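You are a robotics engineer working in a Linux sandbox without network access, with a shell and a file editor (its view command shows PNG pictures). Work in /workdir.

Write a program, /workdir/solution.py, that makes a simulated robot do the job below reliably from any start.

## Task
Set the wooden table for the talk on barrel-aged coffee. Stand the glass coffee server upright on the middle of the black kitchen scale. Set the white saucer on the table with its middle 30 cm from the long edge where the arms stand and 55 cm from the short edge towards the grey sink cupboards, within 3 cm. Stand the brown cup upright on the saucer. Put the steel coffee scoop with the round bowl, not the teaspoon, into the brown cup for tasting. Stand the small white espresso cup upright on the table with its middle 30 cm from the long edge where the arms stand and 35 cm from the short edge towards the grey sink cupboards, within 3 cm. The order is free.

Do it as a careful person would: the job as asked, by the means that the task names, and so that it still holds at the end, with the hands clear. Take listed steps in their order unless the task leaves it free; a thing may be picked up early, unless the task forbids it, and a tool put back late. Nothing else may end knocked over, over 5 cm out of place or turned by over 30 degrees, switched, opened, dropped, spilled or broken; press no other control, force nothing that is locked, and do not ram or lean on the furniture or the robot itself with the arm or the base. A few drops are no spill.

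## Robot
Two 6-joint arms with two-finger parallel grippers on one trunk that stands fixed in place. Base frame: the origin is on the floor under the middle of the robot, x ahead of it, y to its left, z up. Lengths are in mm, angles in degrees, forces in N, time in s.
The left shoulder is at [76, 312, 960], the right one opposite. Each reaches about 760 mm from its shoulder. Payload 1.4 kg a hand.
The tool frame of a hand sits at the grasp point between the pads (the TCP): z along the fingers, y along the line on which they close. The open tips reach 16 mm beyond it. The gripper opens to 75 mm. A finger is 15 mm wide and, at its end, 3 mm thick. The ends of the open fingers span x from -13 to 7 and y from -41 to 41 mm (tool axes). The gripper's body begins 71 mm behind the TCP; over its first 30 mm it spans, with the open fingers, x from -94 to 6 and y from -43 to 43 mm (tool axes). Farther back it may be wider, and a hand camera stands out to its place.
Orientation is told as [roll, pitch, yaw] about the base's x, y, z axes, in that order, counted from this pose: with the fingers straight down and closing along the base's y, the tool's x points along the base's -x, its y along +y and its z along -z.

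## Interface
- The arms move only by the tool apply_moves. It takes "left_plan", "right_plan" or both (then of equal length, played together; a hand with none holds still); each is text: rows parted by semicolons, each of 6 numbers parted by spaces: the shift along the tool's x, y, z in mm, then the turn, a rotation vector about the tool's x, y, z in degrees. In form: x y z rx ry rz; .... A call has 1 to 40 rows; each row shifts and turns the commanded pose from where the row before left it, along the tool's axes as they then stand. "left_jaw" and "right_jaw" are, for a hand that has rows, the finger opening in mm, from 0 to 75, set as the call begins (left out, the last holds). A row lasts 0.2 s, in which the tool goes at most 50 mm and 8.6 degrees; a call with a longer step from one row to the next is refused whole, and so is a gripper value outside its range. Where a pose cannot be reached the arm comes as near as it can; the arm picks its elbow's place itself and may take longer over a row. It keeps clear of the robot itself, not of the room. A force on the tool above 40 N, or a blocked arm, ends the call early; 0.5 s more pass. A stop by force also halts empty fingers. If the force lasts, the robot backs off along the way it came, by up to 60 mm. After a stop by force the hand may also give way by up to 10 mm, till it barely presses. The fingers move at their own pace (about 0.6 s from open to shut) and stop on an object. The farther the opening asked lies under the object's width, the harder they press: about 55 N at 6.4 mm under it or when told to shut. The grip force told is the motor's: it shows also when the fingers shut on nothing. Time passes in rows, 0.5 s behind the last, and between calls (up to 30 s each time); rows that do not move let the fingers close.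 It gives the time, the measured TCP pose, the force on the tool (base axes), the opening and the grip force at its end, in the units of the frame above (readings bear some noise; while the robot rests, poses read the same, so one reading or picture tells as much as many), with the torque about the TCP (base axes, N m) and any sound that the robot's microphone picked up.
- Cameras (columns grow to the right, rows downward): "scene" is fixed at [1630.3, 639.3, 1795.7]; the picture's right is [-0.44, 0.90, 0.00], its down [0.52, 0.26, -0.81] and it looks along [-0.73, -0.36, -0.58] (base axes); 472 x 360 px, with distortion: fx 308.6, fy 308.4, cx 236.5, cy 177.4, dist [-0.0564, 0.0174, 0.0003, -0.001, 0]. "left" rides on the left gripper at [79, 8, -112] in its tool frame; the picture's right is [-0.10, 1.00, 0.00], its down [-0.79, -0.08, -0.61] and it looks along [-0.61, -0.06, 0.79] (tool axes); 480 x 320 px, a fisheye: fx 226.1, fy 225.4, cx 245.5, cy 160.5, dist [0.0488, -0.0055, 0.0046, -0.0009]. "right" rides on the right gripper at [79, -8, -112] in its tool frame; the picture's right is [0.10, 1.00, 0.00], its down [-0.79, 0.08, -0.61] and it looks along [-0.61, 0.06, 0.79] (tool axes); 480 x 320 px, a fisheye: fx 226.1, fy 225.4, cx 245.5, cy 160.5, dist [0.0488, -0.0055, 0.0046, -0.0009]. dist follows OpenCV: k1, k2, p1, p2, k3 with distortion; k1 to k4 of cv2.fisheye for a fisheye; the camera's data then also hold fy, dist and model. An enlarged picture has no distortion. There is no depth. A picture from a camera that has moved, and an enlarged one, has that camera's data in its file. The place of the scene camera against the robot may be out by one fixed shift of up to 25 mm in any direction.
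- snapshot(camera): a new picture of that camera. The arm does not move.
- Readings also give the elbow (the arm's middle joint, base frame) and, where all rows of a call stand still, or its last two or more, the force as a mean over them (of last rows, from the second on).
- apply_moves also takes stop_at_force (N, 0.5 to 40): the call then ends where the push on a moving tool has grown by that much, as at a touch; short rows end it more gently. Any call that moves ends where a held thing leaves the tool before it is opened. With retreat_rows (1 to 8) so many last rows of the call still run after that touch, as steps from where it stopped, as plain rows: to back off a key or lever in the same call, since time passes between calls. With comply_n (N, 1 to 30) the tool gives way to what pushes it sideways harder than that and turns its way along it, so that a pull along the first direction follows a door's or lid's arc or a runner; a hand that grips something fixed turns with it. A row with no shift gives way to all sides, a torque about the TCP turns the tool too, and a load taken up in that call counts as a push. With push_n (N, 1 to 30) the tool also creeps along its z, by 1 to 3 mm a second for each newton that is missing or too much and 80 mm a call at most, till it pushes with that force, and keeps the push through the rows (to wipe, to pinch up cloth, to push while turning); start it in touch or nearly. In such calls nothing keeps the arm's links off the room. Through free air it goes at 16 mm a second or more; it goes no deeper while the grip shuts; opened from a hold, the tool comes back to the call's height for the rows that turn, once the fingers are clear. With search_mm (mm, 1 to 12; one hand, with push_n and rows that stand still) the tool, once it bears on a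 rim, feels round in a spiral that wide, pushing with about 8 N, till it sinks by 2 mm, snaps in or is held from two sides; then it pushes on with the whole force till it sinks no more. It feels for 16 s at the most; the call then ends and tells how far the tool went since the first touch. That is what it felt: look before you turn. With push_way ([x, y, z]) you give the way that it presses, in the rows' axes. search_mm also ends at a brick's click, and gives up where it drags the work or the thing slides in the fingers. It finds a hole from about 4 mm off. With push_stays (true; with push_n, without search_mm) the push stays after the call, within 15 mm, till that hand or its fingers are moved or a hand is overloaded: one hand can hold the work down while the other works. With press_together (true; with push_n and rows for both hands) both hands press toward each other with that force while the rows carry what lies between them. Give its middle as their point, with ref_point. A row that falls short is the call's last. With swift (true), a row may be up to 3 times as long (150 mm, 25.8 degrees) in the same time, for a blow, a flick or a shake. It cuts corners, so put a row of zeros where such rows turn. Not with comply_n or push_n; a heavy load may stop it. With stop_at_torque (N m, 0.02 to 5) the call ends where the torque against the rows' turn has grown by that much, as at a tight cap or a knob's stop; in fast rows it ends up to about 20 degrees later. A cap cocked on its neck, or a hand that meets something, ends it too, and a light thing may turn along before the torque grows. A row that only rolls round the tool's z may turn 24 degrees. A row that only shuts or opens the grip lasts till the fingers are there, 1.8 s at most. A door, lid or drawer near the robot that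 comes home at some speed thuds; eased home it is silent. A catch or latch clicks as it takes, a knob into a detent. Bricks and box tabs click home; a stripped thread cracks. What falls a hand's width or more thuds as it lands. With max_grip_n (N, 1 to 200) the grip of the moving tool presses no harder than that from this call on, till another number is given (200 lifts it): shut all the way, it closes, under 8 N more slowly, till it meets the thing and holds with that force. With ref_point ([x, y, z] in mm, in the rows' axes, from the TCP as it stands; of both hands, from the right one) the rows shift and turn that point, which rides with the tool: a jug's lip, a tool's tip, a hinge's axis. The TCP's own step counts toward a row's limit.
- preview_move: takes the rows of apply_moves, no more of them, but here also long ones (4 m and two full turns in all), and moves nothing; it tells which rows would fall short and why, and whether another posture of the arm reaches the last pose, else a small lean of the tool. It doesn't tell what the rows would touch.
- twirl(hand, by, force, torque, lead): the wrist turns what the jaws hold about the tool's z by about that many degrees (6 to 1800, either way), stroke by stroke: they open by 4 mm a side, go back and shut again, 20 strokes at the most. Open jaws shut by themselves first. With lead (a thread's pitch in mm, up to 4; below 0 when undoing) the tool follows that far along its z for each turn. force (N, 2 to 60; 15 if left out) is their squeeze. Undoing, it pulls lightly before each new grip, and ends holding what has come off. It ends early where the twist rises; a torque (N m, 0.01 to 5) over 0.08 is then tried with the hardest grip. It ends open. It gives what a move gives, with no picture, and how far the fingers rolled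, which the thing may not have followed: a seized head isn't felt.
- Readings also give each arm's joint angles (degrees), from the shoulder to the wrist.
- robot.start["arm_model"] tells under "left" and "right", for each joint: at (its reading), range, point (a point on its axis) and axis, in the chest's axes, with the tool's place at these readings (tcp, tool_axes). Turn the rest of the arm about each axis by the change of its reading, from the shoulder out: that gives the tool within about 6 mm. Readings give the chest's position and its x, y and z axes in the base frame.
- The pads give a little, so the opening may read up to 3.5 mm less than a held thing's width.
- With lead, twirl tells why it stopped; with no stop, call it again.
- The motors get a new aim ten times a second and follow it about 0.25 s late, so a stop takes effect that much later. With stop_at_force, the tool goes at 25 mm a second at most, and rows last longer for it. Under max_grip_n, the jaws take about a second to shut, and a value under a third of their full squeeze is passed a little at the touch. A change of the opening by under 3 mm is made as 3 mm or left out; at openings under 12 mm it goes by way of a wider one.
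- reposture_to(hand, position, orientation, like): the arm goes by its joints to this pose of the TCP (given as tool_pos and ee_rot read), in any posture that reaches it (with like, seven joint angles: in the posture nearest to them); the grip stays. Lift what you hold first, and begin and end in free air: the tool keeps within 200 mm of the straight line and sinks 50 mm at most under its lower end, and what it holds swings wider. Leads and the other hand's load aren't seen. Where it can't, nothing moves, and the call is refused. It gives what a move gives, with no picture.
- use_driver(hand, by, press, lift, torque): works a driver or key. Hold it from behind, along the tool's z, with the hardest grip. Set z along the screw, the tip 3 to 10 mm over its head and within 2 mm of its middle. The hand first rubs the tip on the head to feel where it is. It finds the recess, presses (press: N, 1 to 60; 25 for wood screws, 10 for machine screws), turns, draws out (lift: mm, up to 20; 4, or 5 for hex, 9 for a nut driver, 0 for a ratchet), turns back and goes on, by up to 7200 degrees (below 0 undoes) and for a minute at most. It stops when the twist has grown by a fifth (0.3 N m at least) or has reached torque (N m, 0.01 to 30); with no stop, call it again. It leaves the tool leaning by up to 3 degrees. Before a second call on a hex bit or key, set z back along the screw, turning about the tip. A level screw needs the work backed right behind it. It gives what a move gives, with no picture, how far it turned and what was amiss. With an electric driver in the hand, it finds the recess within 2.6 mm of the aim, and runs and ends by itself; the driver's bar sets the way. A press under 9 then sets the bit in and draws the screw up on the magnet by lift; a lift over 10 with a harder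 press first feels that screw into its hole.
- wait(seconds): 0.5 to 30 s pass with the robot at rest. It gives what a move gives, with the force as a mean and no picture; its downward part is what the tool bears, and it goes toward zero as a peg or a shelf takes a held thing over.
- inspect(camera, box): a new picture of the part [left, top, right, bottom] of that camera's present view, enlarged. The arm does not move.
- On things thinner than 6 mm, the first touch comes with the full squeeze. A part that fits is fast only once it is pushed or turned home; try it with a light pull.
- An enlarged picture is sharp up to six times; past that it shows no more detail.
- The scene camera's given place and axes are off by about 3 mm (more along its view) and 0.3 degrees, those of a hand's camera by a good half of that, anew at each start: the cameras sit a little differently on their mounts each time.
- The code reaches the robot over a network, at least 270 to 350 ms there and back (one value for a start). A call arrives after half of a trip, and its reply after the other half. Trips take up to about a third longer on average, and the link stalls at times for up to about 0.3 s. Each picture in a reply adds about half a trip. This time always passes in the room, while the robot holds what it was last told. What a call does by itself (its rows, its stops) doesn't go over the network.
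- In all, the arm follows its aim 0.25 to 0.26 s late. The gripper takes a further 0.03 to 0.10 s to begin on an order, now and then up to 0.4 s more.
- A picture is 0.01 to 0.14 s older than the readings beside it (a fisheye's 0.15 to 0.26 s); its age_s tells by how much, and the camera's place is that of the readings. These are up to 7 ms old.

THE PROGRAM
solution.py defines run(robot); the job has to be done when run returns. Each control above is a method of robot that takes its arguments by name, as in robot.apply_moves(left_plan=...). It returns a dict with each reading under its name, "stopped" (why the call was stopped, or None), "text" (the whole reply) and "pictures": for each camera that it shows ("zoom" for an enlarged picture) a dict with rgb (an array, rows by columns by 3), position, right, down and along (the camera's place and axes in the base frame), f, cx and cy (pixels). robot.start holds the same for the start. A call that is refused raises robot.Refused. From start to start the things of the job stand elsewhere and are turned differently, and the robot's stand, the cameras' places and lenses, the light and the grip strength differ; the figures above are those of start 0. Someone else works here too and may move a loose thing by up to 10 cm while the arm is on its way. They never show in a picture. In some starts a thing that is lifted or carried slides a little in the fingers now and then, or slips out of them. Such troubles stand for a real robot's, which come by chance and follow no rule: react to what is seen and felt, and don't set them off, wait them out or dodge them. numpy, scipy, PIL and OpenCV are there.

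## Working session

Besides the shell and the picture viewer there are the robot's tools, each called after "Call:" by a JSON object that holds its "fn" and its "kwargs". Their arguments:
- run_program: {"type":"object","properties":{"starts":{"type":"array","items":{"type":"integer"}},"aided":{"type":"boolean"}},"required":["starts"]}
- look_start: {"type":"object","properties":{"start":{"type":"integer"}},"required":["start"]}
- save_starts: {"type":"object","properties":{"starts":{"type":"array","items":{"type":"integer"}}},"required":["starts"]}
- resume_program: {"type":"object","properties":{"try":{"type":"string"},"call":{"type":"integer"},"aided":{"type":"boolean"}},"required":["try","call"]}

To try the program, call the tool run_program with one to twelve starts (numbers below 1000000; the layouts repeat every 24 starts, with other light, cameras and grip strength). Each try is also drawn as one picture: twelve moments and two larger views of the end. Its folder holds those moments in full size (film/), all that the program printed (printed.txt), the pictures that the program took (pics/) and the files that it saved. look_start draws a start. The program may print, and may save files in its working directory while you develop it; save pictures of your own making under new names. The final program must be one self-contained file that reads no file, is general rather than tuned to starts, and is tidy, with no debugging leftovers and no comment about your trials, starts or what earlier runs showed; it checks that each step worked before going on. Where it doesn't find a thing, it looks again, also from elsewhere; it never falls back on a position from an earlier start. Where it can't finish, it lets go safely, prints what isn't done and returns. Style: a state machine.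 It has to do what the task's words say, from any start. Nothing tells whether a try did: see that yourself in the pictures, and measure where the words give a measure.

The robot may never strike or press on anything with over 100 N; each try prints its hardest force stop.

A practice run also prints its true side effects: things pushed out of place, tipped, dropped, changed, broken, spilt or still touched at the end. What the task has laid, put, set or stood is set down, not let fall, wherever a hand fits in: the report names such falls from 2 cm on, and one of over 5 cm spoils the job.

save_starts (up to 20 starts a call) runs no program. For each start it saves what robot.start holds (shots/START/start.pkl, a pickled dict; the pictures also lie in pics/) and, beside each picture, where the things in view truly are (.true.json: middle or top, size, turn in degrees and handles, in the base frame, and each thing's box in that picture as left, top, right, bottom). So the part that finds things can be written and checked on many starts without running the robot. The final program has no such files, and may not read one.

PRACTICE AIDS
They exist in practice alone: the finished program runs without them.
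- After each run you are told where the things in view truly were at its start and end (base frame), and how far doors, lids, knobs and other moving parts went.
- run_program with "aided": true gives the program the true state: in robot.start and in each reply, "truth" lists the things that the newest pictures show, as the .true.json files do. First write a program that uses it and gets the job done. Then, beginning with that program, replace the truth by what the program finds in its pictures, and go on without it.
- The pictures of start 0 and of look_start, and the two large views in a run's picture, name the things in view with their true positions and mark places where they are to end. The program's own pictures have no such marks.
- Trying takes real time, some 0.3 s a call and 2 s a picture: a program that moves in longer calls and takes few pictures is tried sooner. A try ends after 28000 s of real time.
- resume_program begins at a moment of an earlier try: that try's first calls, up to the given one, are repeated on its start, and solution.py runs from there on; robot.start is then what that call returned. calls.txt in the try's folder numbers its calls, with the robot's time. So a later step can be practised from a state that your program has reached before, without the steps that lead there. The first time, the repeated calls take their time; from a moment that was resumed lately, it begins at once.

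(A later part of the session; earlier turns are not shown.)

```bash
cd /workdir; ls; wc -l src/*.py; ls runs | tail -30
```

```text
dev
pics
runs
shots
solution.py
src
src_old1
src_old2
start0
   90 src/00_head.py
  151 src/10_arm.py
  231 src/20_pics.py
   59 src/25_grips.py
  256 src/30_things.py
  127 src/40_rig.py
  298 src/50_plan.py
  131 src/55_scene.py
  373 src/60_job.py
 1716 total
010_start22
010_start6
011_start24
011_start25
012_start24
013_start26
013_start27
013_start28
013_start29
013_start30
013_start31
013_start32
013_start33
013_start34
013_start35
013_start36
013_start37
014_start28
015_start26
015_start27
015_start28
015_start29
015_start30
015_start31
015_start38
015_start39
015_start40
015_start41
015_start42
015_start43
```

```bash
cd /workdir; cat src/60_job.py
```

```text
# ---------------------------------------------------------------- the job

SAUCER_SPOT = (300.0, 550.0)
ESPRESSO_SPOT = (300.0, 350.0)
HELD_GAP = (1.0, 17.0)
SINK = 4.0
MOST_TRIES, MOST_TROUBLES, MOST_LOOKS = 9, 25, 14

PARKED = np.array([75.0, -30.0, 30.0, 50.0, 0.0, 0.0])
ALOFT = np.array([0.0, -8.0, -4.0, 78.0, 0.0, 0.0])
LOOKOUTS = np.array([(-10.0, -8.0, -4.0, 78.0, 0.0, 0.0), (-25.0, 10.0, -22.0, 84.0, 35.0, 90.0),
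                     (-40.0, 25.0, -40.0, 84.0, 20.0, 40.0), (-5.0, 20.0, -35.0, 84.0, -30.0, -100.0)])


def mirrored(arm, joints):
    """A posture that is given for the left arm, for this arm."""
    return joints * [arm.side, 1.0, 1.0, 1.0, arm.side, arm.side]


def aloft(joints):
    """The high posture that is swung the same way as these joints."""
    return np.r_[joints[0], ALOFT[1:]]


def standing_at(point):
    """Upright poses at a point, turned every way, and their costs."""
    goals = shift(*point) @ turn("z", np.arange(0.0, 360.0, 7.5))
    return goals, np.zeros(len(goals))


def leaning_in(cup):
    """Poses of the scoop with its bowl low in the cup and its handle over the rim, and their costs."""
    around, roll = grid(AROUND, [-75.0, -50.0, -25.0, 0.0, 25.0, 50.0, 75.0])
    pitch = 32.0 - 14.0 * np.cos(np.radians(roll))
    bowl = shift(*cup.pose[:3, 3]) @ turn("z", around) @ shift(-10.0, 0.0, 33.0)
    return bowl @ turn("y", -pitch) @ turn("x", roll) @ turn("y", -9.4) @ shift(z=-12.0), (roll / 75.0) ** 2


class State(Enum):
    """Each state is run by the method of Job that has its value for a name."""
    UNFOLD = "unfold"
    LOOK_AROUND = "look_around"
    SURVEY = "survey"
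    CHOOSE = "choose"
    APPROACH = "approach"
    GRASP = "grasp"
    LIFT = "lift"
    WATCH = "watch"
    CARRY = "carry"
    TURN_BACK = "turn_back"
    SET_DOWN = "set_down"
    LET_GO = "let_go"
    BACK_OFF = "back_off"
    PARK = "park"
    RECOVER = "recover"
    REPORT = "report"
    DONE = "done"


class Job:
    """The state machine; each state's method returns the next state."""

    def __init__(self, robot):
        self.rig = Rig(robot)
        self.scene = Scene(self.rig)
        self.scale, self.saucer, self.cup, self.server, self.espresso, self.scoop = self.scene.things
        self.transfer = None
        self.hand_views = []
        self.looks = 0
        self.dead_ends = 0
        self.troubles = 0

    def run(self):
        state = State.UNFOLD
        while state is not State.DONE:
            try:
                state = getattr(self, state.value)()
            except (Interrupted, self.rig.robot.Refused) as trouble:
                print(f"{state.value}: {trouble}")
                self.troubles += 1
                state = State.RECOVER if self.troubles < 2 * MOST_TROUBLES else State.REPORT

    # ------------------------------------------------ what is left to do

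    def goal_point(self, thing):
        if thing.belongs_on:
            return thing.belongs_on.seat_point
        return np.r_[self.rig.table.point(*(SAUCER_SPOT if thing is self.saucer else ESPRESSO_SPOT)), 0.0]

    def in_place(self, thing):
        """Whether the thing is where it belongs; after several tries, or under a load, a little less exactly."""
        if thing.pose is None or thing.rests_on is not thing.belongs_on:
            return False
        if thing.rests_on and thing.rests_on.pose is None:
            return False
        if thing is self.scoop:
            return True
        settled = thing.tries > 3 or any(other.rests_on is thing for other in self.scene.things)
        return norm(thing.place - self.goal_point(thing)[:2]) < (13.0 if thing.rests_on else 15.0) * (1.6 if settled else 1.0)

    def open_tasks(self):
        return [thing for thing in self.scene.things if thing.grips and not self.in_place(thing)]

    def has_a_base(self, thing):
        """Whether all that belongs under the thing is in its place."""
        base = thing.belongs_on
        if base is self.scale:
            return base.pose is not None
        return base is None or self.in_place(base) and self.has_a_base(base)

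    # ------------------------------------------------ planning

    def goals_for(self, thing, others):
        """The thing's goal poses that are clear of the others, and their costs."""
        base = thing.belongs_on
        goals, costs = leaning_in(base) if thing is self.scoop else standing_at(self.goal_point(thing))
        beside = [other for other in others
                  if other.rests_on is not thing and (base is None or other not in (base, base.rests_on))]
        costs = costs + shortfall(clearance(carry_balls(goals, thing_balls(thing)), beside), 10.0, 40.0)
        return goals[np.isfinite(costs)], costs[np.isfinite(costs)]

    def plan(self, planner, thing, *without):
        others = self.scene.known(thing, *without)
        return planner(self.rig.arms, self.rig.table, thing, *self.goals_for(thing, others), others, thing.belongs_on)

    def plan_clearing(self, thing, blocker):
        """Move the blocker aside, if that opens a way for the thing."""
        without = [other for other in self.scene.things if other is blocker or blocker in stack_under(other)]
        then = self.plan(best_transfer, thing, *without) or self.plan(best_relay, thing, *without)
        if then is None:
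            return None
        others = self.scene.known(blocker)
        spots = free_spots(self.rig.table, blocker, others, swept_balls(then))
        first = best_transfer(self.rig.arms, self.rig.table, blocker, *spots, others)
        return first and replace(first, cost=first.cost + then.cost + 3.0 * self.in_place(blocker))

    def next_transfer(self, things):
        """The best move for one of these things: straight to its goal, by way of a stop, or clearing its way."""
        blockers = [thing for thing in self.scene.known(self.scale) if thing.tries < MOST_TRIES]
        stages = ((self.plan(best_transfer, thing) for thing in things),
                  (self.plan(best_relay, thing) for thing in things),
                  (self.plan_clearing(thing, other) for thing in things for other in blockers
                   if other not in (thing, thing.belongs_on)))
        for stage in stages:
            transfers = [transfer for transfer in stage if transfer]
            if transfers:
                return min(transfers, key=lambda transfer: transfer.cost + transfer.thing.tries)
        return None

    # ------------------------------------------------ moving and checking

    def travel(self, arm, posture, opening):
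        """Take an empty hand to a posture, by way of a high one."""
        high = aloft(posture if abs(posture[0]) < abs(arm.aim[0]) else arm.aim)
        legs = [route(arm, start, end, opening, self.scene.known()) for start, end in ((arm.aim, high), (high, posture))]
        self.rig.move(arm, np.vstack(legs), jaw=opening, bias=np.zeros(6), load=NO_LOAD)

    def before_the_hand(self):
        """The thing's exact pose, if possible as the hand sees it; None if it has left its place."""
        thing = self.transfer.thing
        pose = self.scene.sight(thing, [self.rig.close_up(thing.place, 160.0)])
        if pose is None or norm(pose[:2, 3] - thing.place) < STAYED:
            closer, score = polish(thing, thing.pose, [self.rig.look(self.transfer.arm)], reach=3.0, rise=2.0)
            if score > CLEARLY_SEEN:
                return closer
            if pose is not None and (pose is not thing.pose or score > FAINTLY_SEEN):
                return pose
        print(f"the {thing.name} is not before the hand")
        return None

    def check_hold(self):
        """Make sure that the thing is still in the fingers, and note where it is now."""
        thing, arm = self.transfer.thing, self.transfer.arm
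        if not HELD_GAP[0] < arm.gap < HELD_GAP[1]:
            raise Interrupted(f"the {thing.name} is not in the fingers")
        self.scene.put(thing, arm.pose() @ np.linalg.inv(self.transfer.hold))
        thing.rests_on = None

    def has_slipped(self):
        """Whether the thing has shifted in the fingers, or hangs too low to pass onto what it is to stand on."""
        transfer, thing, arm = self.transfer, self.transfer.thing, self.transfer.arm
        if transfer.slides or norm(thing.place - transfer.goal[:2, 3]) < 45.0:
            return False
        if abs(arm.gap - transfer.gap) > 0.9:
            return True
        if not thing.upright or transfer.goal[2, 3] < 3.0:
            return False
        pose, score = polish(replace(thing, seated={}), thing.pose, [self.rig.look(arm)], 4.0, rise=5.0, lean=4.0)
        lowest = carry_balls(np.array([thing.pose, pose]), thing_balls(thing))[..., 2].min(-1)
        return thing is self.server and (score < BARELY_SEEN or lowest[0] - lowest[1] > thing.lift - 4.0)

    # ------------------------------------------------ the states

    def unfold(self):
        """Raise both hands, park them beside the table, and measure the table."""
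        for arm in self.rig.arms:
            pose = arm.pose()
            self.rig.glide(arm, shift(z=max(0.0, 125.0 - pose[2, 3])) @ pose, 44.0, most_lean=25.0)
            self.rig.move(arm, [raised(arm.aim, 20.0), mirrored(arm, PARKED)])
        self.rig.find_table()
        return State.LOOK_AROUND

    def look_around(self):
        """Look down on the table with each hand, which also finds the arms' true poses."""
        self.hand_views = []
        for arm in self.rig.arms:
            views = []
            for lookout in LOOKOUTS + [12.0 * np.sin(2.0 * self.looks), 0.0, 0.0, 0.0, 0.0, 0.0]:
                self.rig.move(arm, [mirrored(arm, lookout)], jaw=75.0)
                views.append(self.rig.look(arm))
                self.rig.calibrate(arm, views[-1])
            self.hand_views += [self.rig.hand_picture(arm, view.shot) for view in views if arm.sightings]
            self.rig.move(arm, [aloft(mirrored(arm, ALOFT + 20.0)), mirrored(arm, PARKED)])
        self.looks += 1
        return State.SURVEY

    def survey(self):
        """With the hands parked, find where everything stands now; where that is a surprise, look again."""
        hand_views, self.hand_views = self.hand_views, []
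        as_expected = self.scene.survey(hand_views)
        return State.CHOOSE if as_expected or hand_views or self.looks >= MOST_LOOKS else State.LOOK_AROUND

    def choose(self):
        """Pick the next move; the scoop comes last, so that its cup is not disturbed afterwards."""
        if not self.open_tasks() or self.troubles >= MOST_TROUBLES:
            return State.REPORT
        ready = [thing for thing in self.open_tasks()
                 if thing.pose is not None and thing.tries < MOST_TRIES and self.has_a_base(thing)]
        self.transfer = (self.next_transfer([thing for thing in ready if thing is not self.scoop])
                         or self.next_transfer([thing for thing in ready if thing is self.scoop]))
        if self.transfer is None:
            self.dead_ends += 1
            return State.LOOK_AROUND if self.dead_ends < 3 else State.REPORT
        self.transfer.thing.tries += 1
        return State.APPROACH

    def approach(self):
        """Bring the open hand before the thing, making sure on the way that nothing has moved."""
        transfer, thing, arm = self.transfer, self.transfer.thing, self.transfer.arm
        entry = arm.solve_near(thing.pose @ transfer.entry)
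        self.travel(arm, hovering(entry), thing.grips.opening)
        if self.scene.notice_moves(thing.place):
            return State.PARK
        self.rig.move(arm, [entry], step=25.0)
        self.rig.settle(arm, 2)
        return State.GRASP

    def grasp(self):
        """Put the fingers around the thing where the hand sees it, look once more, and shut them."""
        transfer, thing, arm = self.transfer, self.transfer.thing, self.transfer.arm
        pose = self.before_the_hand()
        if pose is None:
            return State.BACK_OFF
        if thing is self.server:
            self.rig.glide(arm, pose @ transfer.entry, 12.0)
            self.rig.settle(arm, 1)
        self.rig.glide(arm, pose @ transfer.hold, 12.0)
        self.rig.settle(arm, 2)
        if self.before_the_hand() is None:
            return State.LET_GO
        self.rig.jaws(arm, 0.0)
        self.check_hold()
        transfer.gap = arm.gap
        return State.LIFT

    def lift(self):
        transfer, arm = self.transfer, self.transfer.arm
        if not transfer.slides:
            self.rig.move(arm, [arm.aim], load=transfer.load)
            self.rig.glide(arm, transfer.way[0] @ transfer.hold, 8.0)
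            self.rig.settle(arm, 1)
        return State.WATCH

    def watch(self):
        """Between two stretches: is the thing held as it was, and does all else stand where it stood?"""
        transfer, thing = self.transfer, self.transfer.thing
        self.check_hold()
        if not transfer.returning:
            if self.has_slipped():
                print(f"the {thing.name} has slipped in the fingers")
                return State.TURN_BACK
            if self.scene.notice_moves(thing.place, thing):
                return State.TURN_BACK
        arrived = transfer.passed == len(transfer.way) - 1
        if not transfer.slides:
            self.rig.settle(transfer.arm, 2 if arrived else 1)
        return State.SET_DOWN if arrived else State.CARRY

    def carry(self):
        transfer, arm = self.transfer, self.transfer.arm
        end = transfer.stretch_end()
        self.rig.move(arm, arm.solve_near(transfer.way[transfer.passed + 1:end + 1] @ transfer.hold), step=12.0)
        transfer.passed = end
        return State.WATCH

    def turn_back(self):
        self.transfer = way_back(self.transfer, self.scene.known(self.transfer.thing))
        return State.LIFT

    def set_down(self):
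        """Lower the thing until it stands; if it is seen to stand beside its goal, raise it and aim better."""
        transfer, thing, arm = self.transfer, self.transfer.thing, self.transfer.arm
        transfer.lowering = True
        tool = transfer.goal @ transfer.hold
        for attempts_left in (2, 1, 0):
            self.rig.glide(arm, shift(z=-SINK) @ tool, 6.0)
            self.rig.move(arm, [arm.aim], step=6.0, load=NO_LOAD)
            self.scene.put(thing, transfer.goal)
            if transfer.returning or not thing.upright:
                break
            pose, score = polish(thing, thing.pose, self.scene.views_of(thing, [self.rig.close_up(thing.place)]), 8.0)
            miss = thing.place - pose[:2, 3]
            if score < CLEARLY_SEEN or norm(miss) < 7.0 or not attempts_left:
                break
            raised_tool, tool = shift(z=thing.lift) @ tool, shift(*miss) @ tool
            if not transfer.slides:
                self.rig.move(arm, [arm.aim], load=transfer.load)
                self.rig.glide(arm, raised_tool, 8.0)
                self.rig.glide(arm, shift(z=thing.lift) @ tool, 8.0)
                self.rig.settle(arm, 1)
        return State.LET_GO

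    def let_go(self):
        """Open the fingers and back out the way they came in."""
        transfer, arm = self.transfer, self.transfer.arm
        transfer.gap = None
        self.rig.jaws(arm, transfer.thing.grips.opening)
        tool = shift(z=SINK * transfer.lowering) @ arm.pose(arm.aim)
        self.rig.glide(arm, tool, 6.0)
        self.rig.glide(arm, tool @ np.linalg.inv(transfer.hold) @ transfer.entry, 10.0)
        return State.BACK_OFF

    def back_off(self):
        arm = self.transfer.arm
        self.rig.move(arm, [hovering(arm.aim)], step=25.0, bias=np.zeros(6), load=NO_LOAD)
        return State.PARK

    def park(self):
        """Take the hands out of the way; after a transfer that did not go as planned, look around."""
        transfer, self.transfer = self.transfer, None
        for arm in self.rig.arms:
            if abs(arm.aim - mirrored(arm, PARKED)).max() > 1.0:
                self.travel(arm, mirrored(arm, PARKED), max(arm.gap, 26.0))
        as_planned = transfer is not None and transfer.lowering and not transfer.returning
        return State.SURVEY if as_planned or self.looks >= MOST_LOOKS else State.LOOK_AROUND

    def recover(self):
        """After a stop or a failed check: put down what is still held, and get the hand clear."""
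        transfer = self.transfer
        if transfer is None:
            return State.UNFOLD if self.rig.table is None else State.PARK
        thing, arm = transfer.thing, transfer.arm
        thing.grips.costs[transfer.grip] += 0.5
        if transfer.gap is None or transfer.lowering:
            return State.LET_GO
        pose = arm.pose() @ np.linalg.inv(transfer.hold)
        below = shift(*pose[:2, 3]) @ turn("z", heading(pose[:, 0]))
        if not HELD_GAP[0] < arm.gap < HELD_GAP[1]:
            self.scene.put(thing, below)
            return State.LET_GO
        if not transfer.returning:
            return State.TURN_BACK
        transfer.goal = below if thing.upright else shift(z=-pose[2, 3]) @ pose
        return State.SET_DOWN

    def report(self):
        for thing in self.open_tasks():
            print(f"not done: the {thing.name} " + ("was not found" if thing.pose is None else "is not in its place"))
        return State.DONE


def run(robot):
    Job(robot).run()
```

```bash
cd /workdir; cat src/00_head.py src/10_arm.py src/40_rig.py
```

```text
"""Set the table for the coffee talk.

The work is done in the table frame: x, y as in the robot's base frame, z above the table top,
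in mm and degrees.  The scene camera is fitted to the table's edges and maps the wood grain.
The hand cameras find their true place on that map, which corrects the soft arms' readings.
A state machine then moves one thing at a time and checks each step by sight and by feel.
"""
import contextlib
import copy
import itertools
from dataclasses import dataclass, field, replace
from enum import Enum

import cv2
import numpy as np
from scipy.ndimage import maximum_filter1d
from scipy.spatial.transform import Rotation

TABLE_HEIGHT = 900.0
TABLE_SIZE = np.array([1000.0, 1200.0])
TABLE_THICKNESS = 40.0
HANDS = ("left", "right")


# ---------------------------------------------------------------- geometry

def shift(x=0.0, y=0.0, z=0.0):
    """Translation as a 4x4 pose; arrays give a stack of poses."""
    x, y, z = np.broadcast_arrays(x, y, z)
    pose = np.tile(np.eye(4), x.shape + (1, 1))
    pose[..., 0, 3], pose[..., 1, 3], pose[..., 2, 3] = x, y, z
    return pose


def turn(axis, degrees):
    """Rotation about "x", "y" or "z" as a 4x4 pose; an array gives a stack of poses."""
    angle = np.radians(degrees)
    i, j = {"x": (1, 2), "y": (2, 0), "z": (0, 1)}[axis]
    pose = np.tile(np.eye(4), np.shape(angle) + (1, 1))
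    pose[..., i, i] = pose[..., j, j] = np.cos(angle)
    pose[..., j, i] = np.sin(angle)
    pose[..., i, j] = -np.sin(angle)
    return pose


def apply(pose, points):
    """Points (m, 3) under a pose or a stack of poses."""
    return points @ np.swapaxes(pose[..., :3, :3], -1, -2) + pose[..., None, :3, 3]


def nudge(pose, change):
    """The pose shifted by change[:3] and turned about itself by change[3:], in table axes."""
    change = np.asarray(change, float)
    moved = np.array(np.broadcast_to(pose, change.shape[:-1] + (4, 4)))
    moved[..., :3, :3] = Rotation.from_rotvec(change[..., 3:], degrees=True).as_matrix() @ pose[:3, :3]
    moved[..., :3, 3] += change[..., :3]
    return moved


def difference(start, end):
    """The change with which nudge() leads from start to end."""
    spin = Rotation.from_matrix(end[..., :3, :3] @ np.swapaxes(start[..., :3, :3], -1, -2))
    return np.concatenate([end[..., :3, 3] - start[..., :3, 3], spin.as_rotvec(degrees=True)], -1)


def norm(vectors):
    return np.linalg.norm(vectors, axis=-1)


def wrap(degrees):
    return (degrees + 180.0) % 360.0 - 180.0


def heading(vector):
    return np.degrees(np.arctan2(vector[..., 1], vector[..., 0]))


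def grid(*axes):
    """All combinations of the values, one flat array for each axis."""
    return [values.ravel() for values in np.meshgrid(*axes, indexing="ij")]


def ring(radius, height, angles):
    angles = np.radians(angles)
    return np.stack([radius * np.cos(angles), radius * np.sin(angles), np.full(len(angles), height)], -1)


DOWN = turn("y", 180.0)


# ---------------------------------------------------------------- the arms

UPPER_ARM, FOREARM, FOREARM_RISE, WRIST = 264.0, 245.0, 60.0, 74.0
TOOL_OFFSET = np.array([44.0, 0.0, 166.3])
JOINT_LOW = np.array([-147.0, -87.0, -70.0, -87.0, -87.0, -117.0])
JOINT_HIGH = np.array([147.0, 117.0, 84.0, 87.0, 87.0, 117.0])
STIFFNESS = np.array([80.0, 100.0, 90.0, 10.0, 10.0, 10.0])
ERROR_SPREAD = np.array([1.0, 1.0, 1.0, 3.0, 3.0, 4.0, 15.0, 15.0, 5.0])
NO_LOAD = np.zeros(4)


def link_frames(side, joints):
    """Frames of shoulder, elbow, wrist pitch, wrist yaw and tool; side is 1 left, -1 right."""
    q = np.moveaxis(joints, -1, 0)
    shoulder = shift(60.0, 300.0 * side, 960.0 - TABLE_HEIGHT) @ turn("z", q[0]) @ shift(20.0) @ turn("y", q[1])
    elbow = shoulder @ shift(z=UPPER_ARM) @ turn("y", q[2])
    pitch = elbow @ shift(FOREARM, 0.0, FOREARM_RISE) @ turn("y", q[3])
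    yaw = pitch @ shift(WRIST) @ turn("z", q[4])
    tool = yaw @ turn("x", q[5]) @ turn("y", 90.0) @ shift(*TOOL_OFFSET)
    return shoulder, elbow, pitch, yaw, tool


def solve_joints(side, tool):
    """Joint angles for tool poses; the elbow is stretched where the arm is too short."""
    wrist = tool[..., :3, 3] - tool[..., :3, :3] @ TOOL_OFFSET - [60.0, 300.0 * side, 960.0 - TABLE_HEIGHT]
    swing = heading(wrist)
    rest = turn("z", -swing) @ tool @ turn("y", -90.0)
    pitch = np.arctan2(-rest[..., 2, 0], rest[..., 0, 0])
    yaw = np.arcsin(np.clip(rest[..., 1, 0], -1.0, 1.0))
    roll = np.arctan2(-rest[..., 1, 2], rest[..., 1, 1])
    out = norm(wrist[..., :2]) - 20.0 - WRIST * np.cos(pitch)
    up = wrist[..., 2] + WRIST * np.sin(pitch)
    span, lower = np.hypot(out, up), np.hypot(FOREARM, FOREARM_RISE)
    bend = np.arccos(np.minimum((UPPER_ARM ** 2 + span ** 2 - lower ** 2) / (2 * UPPER_ARM * span), 1.0))
    lean = np.arctan2(out, up) - bend
    slope = np.arctan2(FOREARM_RISE, FOREARM) - np.arctan2(up - UPPER_ARM * np.cos(lean), out - UPPER_ARM * np.sin(lean))
    return np.stack([swing, *np.degrees([lean, slope - lean, pitch - slope, yaw, roll])], -1)


def gripper_parts(gap):
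    """Points on the edges of the two fingers and of the gripper's body, in the tool frame."""
    finger = np.array([(x, gap / 2 + y, z) for xs, thickness, z in (((-8.0, 7.0), 3.5, 17.0), ((-90.0, 7.0), 24.0, -58.0),
                                                                    ((-90.0, 7.0), 24.0, -71.0))
                       for x in xs for y in (0.0, thickness)])
    body = np.stack(grid([-94.0, 6.0], [-50.0, 50.0], [-62.0, -125.0]), -1)
    return [np.linspace(corners[:, None], corners[None], 8).reshape(-1, 3)
            for corners in (finger, finger * [1, -1, 1], body)]


class Arm:
    """One arm: its readings, its commanded pose, and how its true pose differs from the readings."""

    def __init__(self, robot, hand):
        self.hand = hand
        self.side = 1.0 if hand == "left" else -1.0
        self.take_readings(robot.start)
        self.start_afresh()
        self.mount = np.linalg.inv(self.read_pose) @ camera_pose(robot.start["pictures"][hand])
        self.error = np.zeros(9)
        self.sightings = []

    def start_afresh(self):
        """Take the measured pose for the commanded one."""
        self.command, self.aim = self.read_pose, self.joints
        self.bias, self.load = np.zeros(6), NO_LOAD

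    def take_readings(self, reply):
        roll, pitch, yaw = reply[f"{self.hand}_ee_rot"]
        place = np.array(reply[f"{self.hand}_tool_pos"]) - [0.0, 0.0, TABLE_HEIGHT]
        self.read_pose = shift(*place) @ turn("z", yaw) @ turn("y", pitch) @ turn("x", roll) @ DOWN
        self.readings = list(reply[f"{self.hand}_joint angles"])
        q, side = self.readings, self.side
        self.joints = np.array([-side * q[0], q[1], q[3] - 90.0, q[4], side * (q[5] - 90.0), -side * q[6]])
        self.gap = reply[f"{self.hand}_finger_gap"]

    def joints_of(self, shot):
        """The joint readings that belong to a picture of the hand camera."""
        return solve_joints(self.side, camera_pose(shot) @ np.linalg.inv(self.mount))

    def frames(self, joints, error=None):
        """True link frames at these joint readings."""
        error = self.error if error is None else error
        return [shift(*error[6:]) @ frame for frame in link_frames(self.side, joints + error[:6])]

    def pose(self, joints=None):
        return self.frames(self.joints if joints is None else joints)[-1]

    def solve(self, pose):
        """Joint readings at which the tool truly has this pose."""
        return solve_joints(self.side, shift(*-self.error[6:]) @ pose) - self.error[:6]

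    def solve_near(self, pose, most_lean=9.0):
        """Like solve, but the tool leans forward where the wrist cannot bend further down."""
        joints, leaned, lean = self.solve(pose), np.array(pose), 0.0
        for _ in range(3):
            lean = np.clip(lean + 0.8 * (joints[..., 3] - JOINT_HIGH[3] + 3.0), 0.0, most_lean)
            if not np.any(lean):
                break
            swing = joints[..., 0]
            leaned[..., :3, :3] = (turn("z", swing) @ turn("y", -lean) @ turn("z", -swing) @ pose)[..., :3, :3]
            joints = self.solve(leaned)
        return joints

    def learn(self, joints, camera, spread):
        """Fit the joint and base errors to all measured poses of the hand camera, trusting outliers less."""
        floor = np.diag(np.array([1.0, 1.0, 1.0, 0.2, 0.2, 0.2]) ** 2)
        self.sightings.append((joints, camera, np.linalg.inv(4.0 * spread + floor)))
        joints, cameras, sureness = (np.array(values) for values in zip(*self.sightings))
        for tolerance in (1000.0, 100.0, 30.0, 10.0, 10.0, 10.0):
            poses = [self.frames(joints, self.error + step)[-1] @ self.mount
                     for step in np.vstack([np.zeros(9), 0.1 * np.eye(9)])]
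            slope = np.stack([difference(poses[0], moved) for moved in poses[1:]], -1) / 0.1
            miss = difference(poses[0], cameras)
            weight = 1.0 / (1.0 + np.einsum("ni,nij,nj->n", miss, sureness, miss) / tolerance)
            trusted = np.einsum("n,nik,nij->nkj", weight, slope, sureness)
            self.error = self.error + np.linalg.solve(
                np.einsum("nkj,njl->kl", trusted, slope) + np.diag(ERROR_SPREAD ** -2.0),
                np.einsum("nkj,nj->k", trusted, miss) - self.error / ERROR_SPREAD ** 2)

    def sag(self, joints, loads):
        """What the joints give under loads: weight times its centre (x, y, z, 1) in the tool frame."""
        heights = link_frames(self.side, joints[:, None] + 0.1 * np.vstack([np.zeros(6), np.eye(6)]))[-1][..., 2, :]
        energy = np.einsum("nki,ni->nk", heights, loads) / 1000.0
        return np.degrees((energy[:, 1:] - energy[:, :1]) / np.radians(0.1) / STIFFNESS)

    def command_rows(self, path):
        """Rows for apply_moves through these joint angles; the commanded pose moves on to their end."""
        rows = []
        for pose in link_frames(self.side, path)[-1]:
            step = np.round(difference(np.eye(4), np.linalg.inv(self.command) @ pose), 2)
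            rows.append(" ".join(f"{value:.2f}" for value in step))
            self.command = self.command @ nudge(np.eye(4), step)
        return ";".join(rows)


def pace(side, waypoints, step):
    """Joint angles for each row along the waypoints, at most step mm apart, easing in and out."""
    knots = np.arange(len(waypoints))
    fine = np.linspace(0, knots[-1], 24 * knots[-1] + 1)
    joints = np.stack([np.interp(fine, knots, values) for values in waypoints.T], -1)
    poses = link_frames(side, joints)[-1]
    change = difference(poses[:-1], poses[1:])
    length = np.r_[0.0, np.cumsum(np.maximum(norm(change[:, :3]), 5.7 * norm(change[:, 3:])) + 1e-6)]
    speeds = np.ones(1)
    while speeds.sum() * step < length[-1]:
        count = np.arange(len(speeds) + 1)
        speeds = np.minimum(1.0, 0.4 * (1 + np.minimum(count, count[::-1])))
    along = np.cumsum(speeds) / speeds.sum() * length[-1]
    return np.stack([np.interp(along, length, values) for values in joints.T], -1)


# ---------------------------------------------------------------- the robot's controls

class Interrupted(Exception):
    """A move was stopped, or a check on the way failed."""


class Rig:
    """Moves the arms and takes pictures whose poses are known in the table frame."""

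    def __init__(self, robot):
        self.robot = robot
        self.arms = [Arm(robot, hand) for hand in HANDS]
        self.overview = None
        self.table = None

    def take_readings(self, reply):
        for arm in self.arms:
            arm.take_readings(reply)

    def move(self, arm, path, step=44.0, jaw=None, bias=None, load=None):
        """Take an arm through a list of joint angles; a new bias or load is blended in on the way."""
        waypoints = np.vstack([arm.aim, path])
        biases = np.linspace(arm.bias, arm.bias if bias is None else bias, len(waypoints))
        loads = np.linspace(arm.load, arm.load if load is None else load, len(waypoints))
        commanded = np.clip(waypoints + biases + arm.sag(waypoints, loads), JOINT_LOW, JOINT_HIGH)
        commanded[0] = solve_joints(arm.side, arm.command)
        rows = pace(arm.side, commanded, step)
        arm.aim, arm.bias, arm.load = waypoints[-1], biases[-1], loads[-1]
        options = {} if jaw is None else {f"{arm.hand}_jaw": float(jaw)}
        for first in range(0, len(rows), 40):
            options[f"{arm.hand}_plan"] = arm.command_rows(rows[first:first + 40])
            try:
                reply = self.robot.apply_moves(**options)
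            except self.robot.Refused as refusal:
                self.halt(arm, refusal)
            self.take_readings(reply)
            if reply["stopped"] or "out of reach" in reply["text"]:
                self.halt(arm, reply["stopped"] or f"the {arm.hand} arm cannot reach its aim")
        if abs(arm.joints - arm.aim).max() > 15.0:
            self.halt(arm, f"the {arm.hand} arm fell short")

    def halt(self, arm, reason):
        """Make the pose where a move broke off the commanded one, and report the trouble."""
        arm.start_afresh()
        angles = Rotation.from_matrix((arm.command @ DOWN)[:3, :3]).as_euler("xyz", degrees=True)
        position = arm.command[:3, 3] + [0.0, 0.0, TABLE_HEIGHT]
        with contextlib.suppress(self.robot.Refused):
            self.take_readings(self.robot.reposture_to(hand=arm.hand, position=position.tolist(),
                                                       orientation=angles.tolist(), like=arm.readings))
        raise Interrupted(reason)

    def settle(self, arm, rounds=3):
        """Add to the command until the soft arm stands where it was sent."""
        for _ in range(rounds):
            miss = difference(arm.pose(), arm.pose(arm.aim))
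            if norm(miss[:3]) < 1.5 and norm(miss[3:]) < 1.0:
                return
            self.move(arm, [arm.aim], step=15.0, bias=np.clip(arm.bias + 0.8 * (arm.aim - arm.joints), -6.0, 6.0))

    def glide(self, arm, pose, step, most_lean=9.0, **options):
        """Take the tool along a straight line from where it was last sent to this pose."""
        start = arm.pose(arm.aim)
        line = nudge(start, np.linspace(0.2, 1.0, 5)[:, None] * difference(start, pose))
        self.move(arm, arm.solve_near(line, most_lean), step, **options)

    def jaws(self, arm, opening):
        """Open or shut the fingers and give them time to get there."""
        self.move(arm, [arm.aim], jaw=opening)
        self.move(arm, [arm.aim])

    def find_table(self):
        """Fit the scene camera to the table and map the grain."""
        shot = self.robot.snapshot(camera="scene")["pictures"]["scene"]
        self.overview = Picture(shot, camera_pose(shot))
        self.table = Table(self.overview)
        pictures = self.scan(800.0)
        self.table.fit_edges([self.overview] + pictures)
        self.table.start_map()
        for picture in pictures:
            self.table.add_to_map(picture)

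    def enlarge(self, low, high):
        """An enlarged scene picture of the box between two pixels, with the arms left out."""
        height, width = self.overview.visible.shape
        size = np.minimum(np.ceil(high - low), [width, height])
        low = np.clip(np.floor(low), 0, [width, height] - size)
        reply = self.robot.inspect(camera="scene", box=[int(value) for value in (*low, *(low + size))])
        return Picture(reply["pictures"]["zoom"], self.table.camera).without(
            [body for arm in self.arms for body in arm_outlines(arm)])

    def close_up(self, place, reach=110.0):
        """An enlarged scene picture of what stands around this place."""
        corners = np.stack(grid([-reach, reach], [-reach, reach], [0.0, 130.0]), -1) + [*place, 0.0]
        pixels = self.overview.project(corners, self.table.camera)
        return self.enlarge(pixels.min(0), pixels.max(0))

    def scan(self, depth):
        """Enlarged scene pictures that cover the table up to this far from the arms' edge."""
        x, y = grid(np.arange(-30.0, depth, 30.0), np.arange(-30.0, TABLE_SIZE[1] + 31.0, 30.0))
        pixels = self.overview.project(np.stack([x + self.table.corner[0], y + self.table.corner[1], 0 * x], -1))
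        height, width = self.overview.visible.shape
        pixels = pixels[((pixels > 0) & (pixels < [width, height])).all(1)]
        size = np.array([width, height]) * np.clip(self.overview.shot["f"] / 1100.0, 0.2, 0.34)
        pictures = []
        while len(pixels) > 6:
            top = pixels[:, 1].min()
            low = np.array([pixels[pixels[:, 1] < top + size[1] - 12, 0].min(), top]) - 4
            pictures.append(self.enlarge(low, low + size))
            pixels = pixels[~((pixels > low) & (pixels < low + size - 8)).all(1)]
        return pictures

    def look(self, arm):
        """A picture of the hand camera, with the hand itself left out."""
        return self.hand_picture(arm, self.robot.snapshot(camera=arm.hand)["pictures"][arm.hand])

    @staticmethod
    def hand_picture(arm, shot):
        tool = arm.pose(arm.joints_of(shot))
        return Picture(shot, tool @ arm.mount).without([(apply(tool, part), 0.0) for part in gripper_parts(arm.gap)])

    def calibrate(self, arm, picture):
        """Correct what is known of the arm's true pose by the grain in a picture of its camera."""
        fit = self.table.locate(picture)
        if fit is not None:
            arm.learn(arm.joints_of(picture.shot), *fit)
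```

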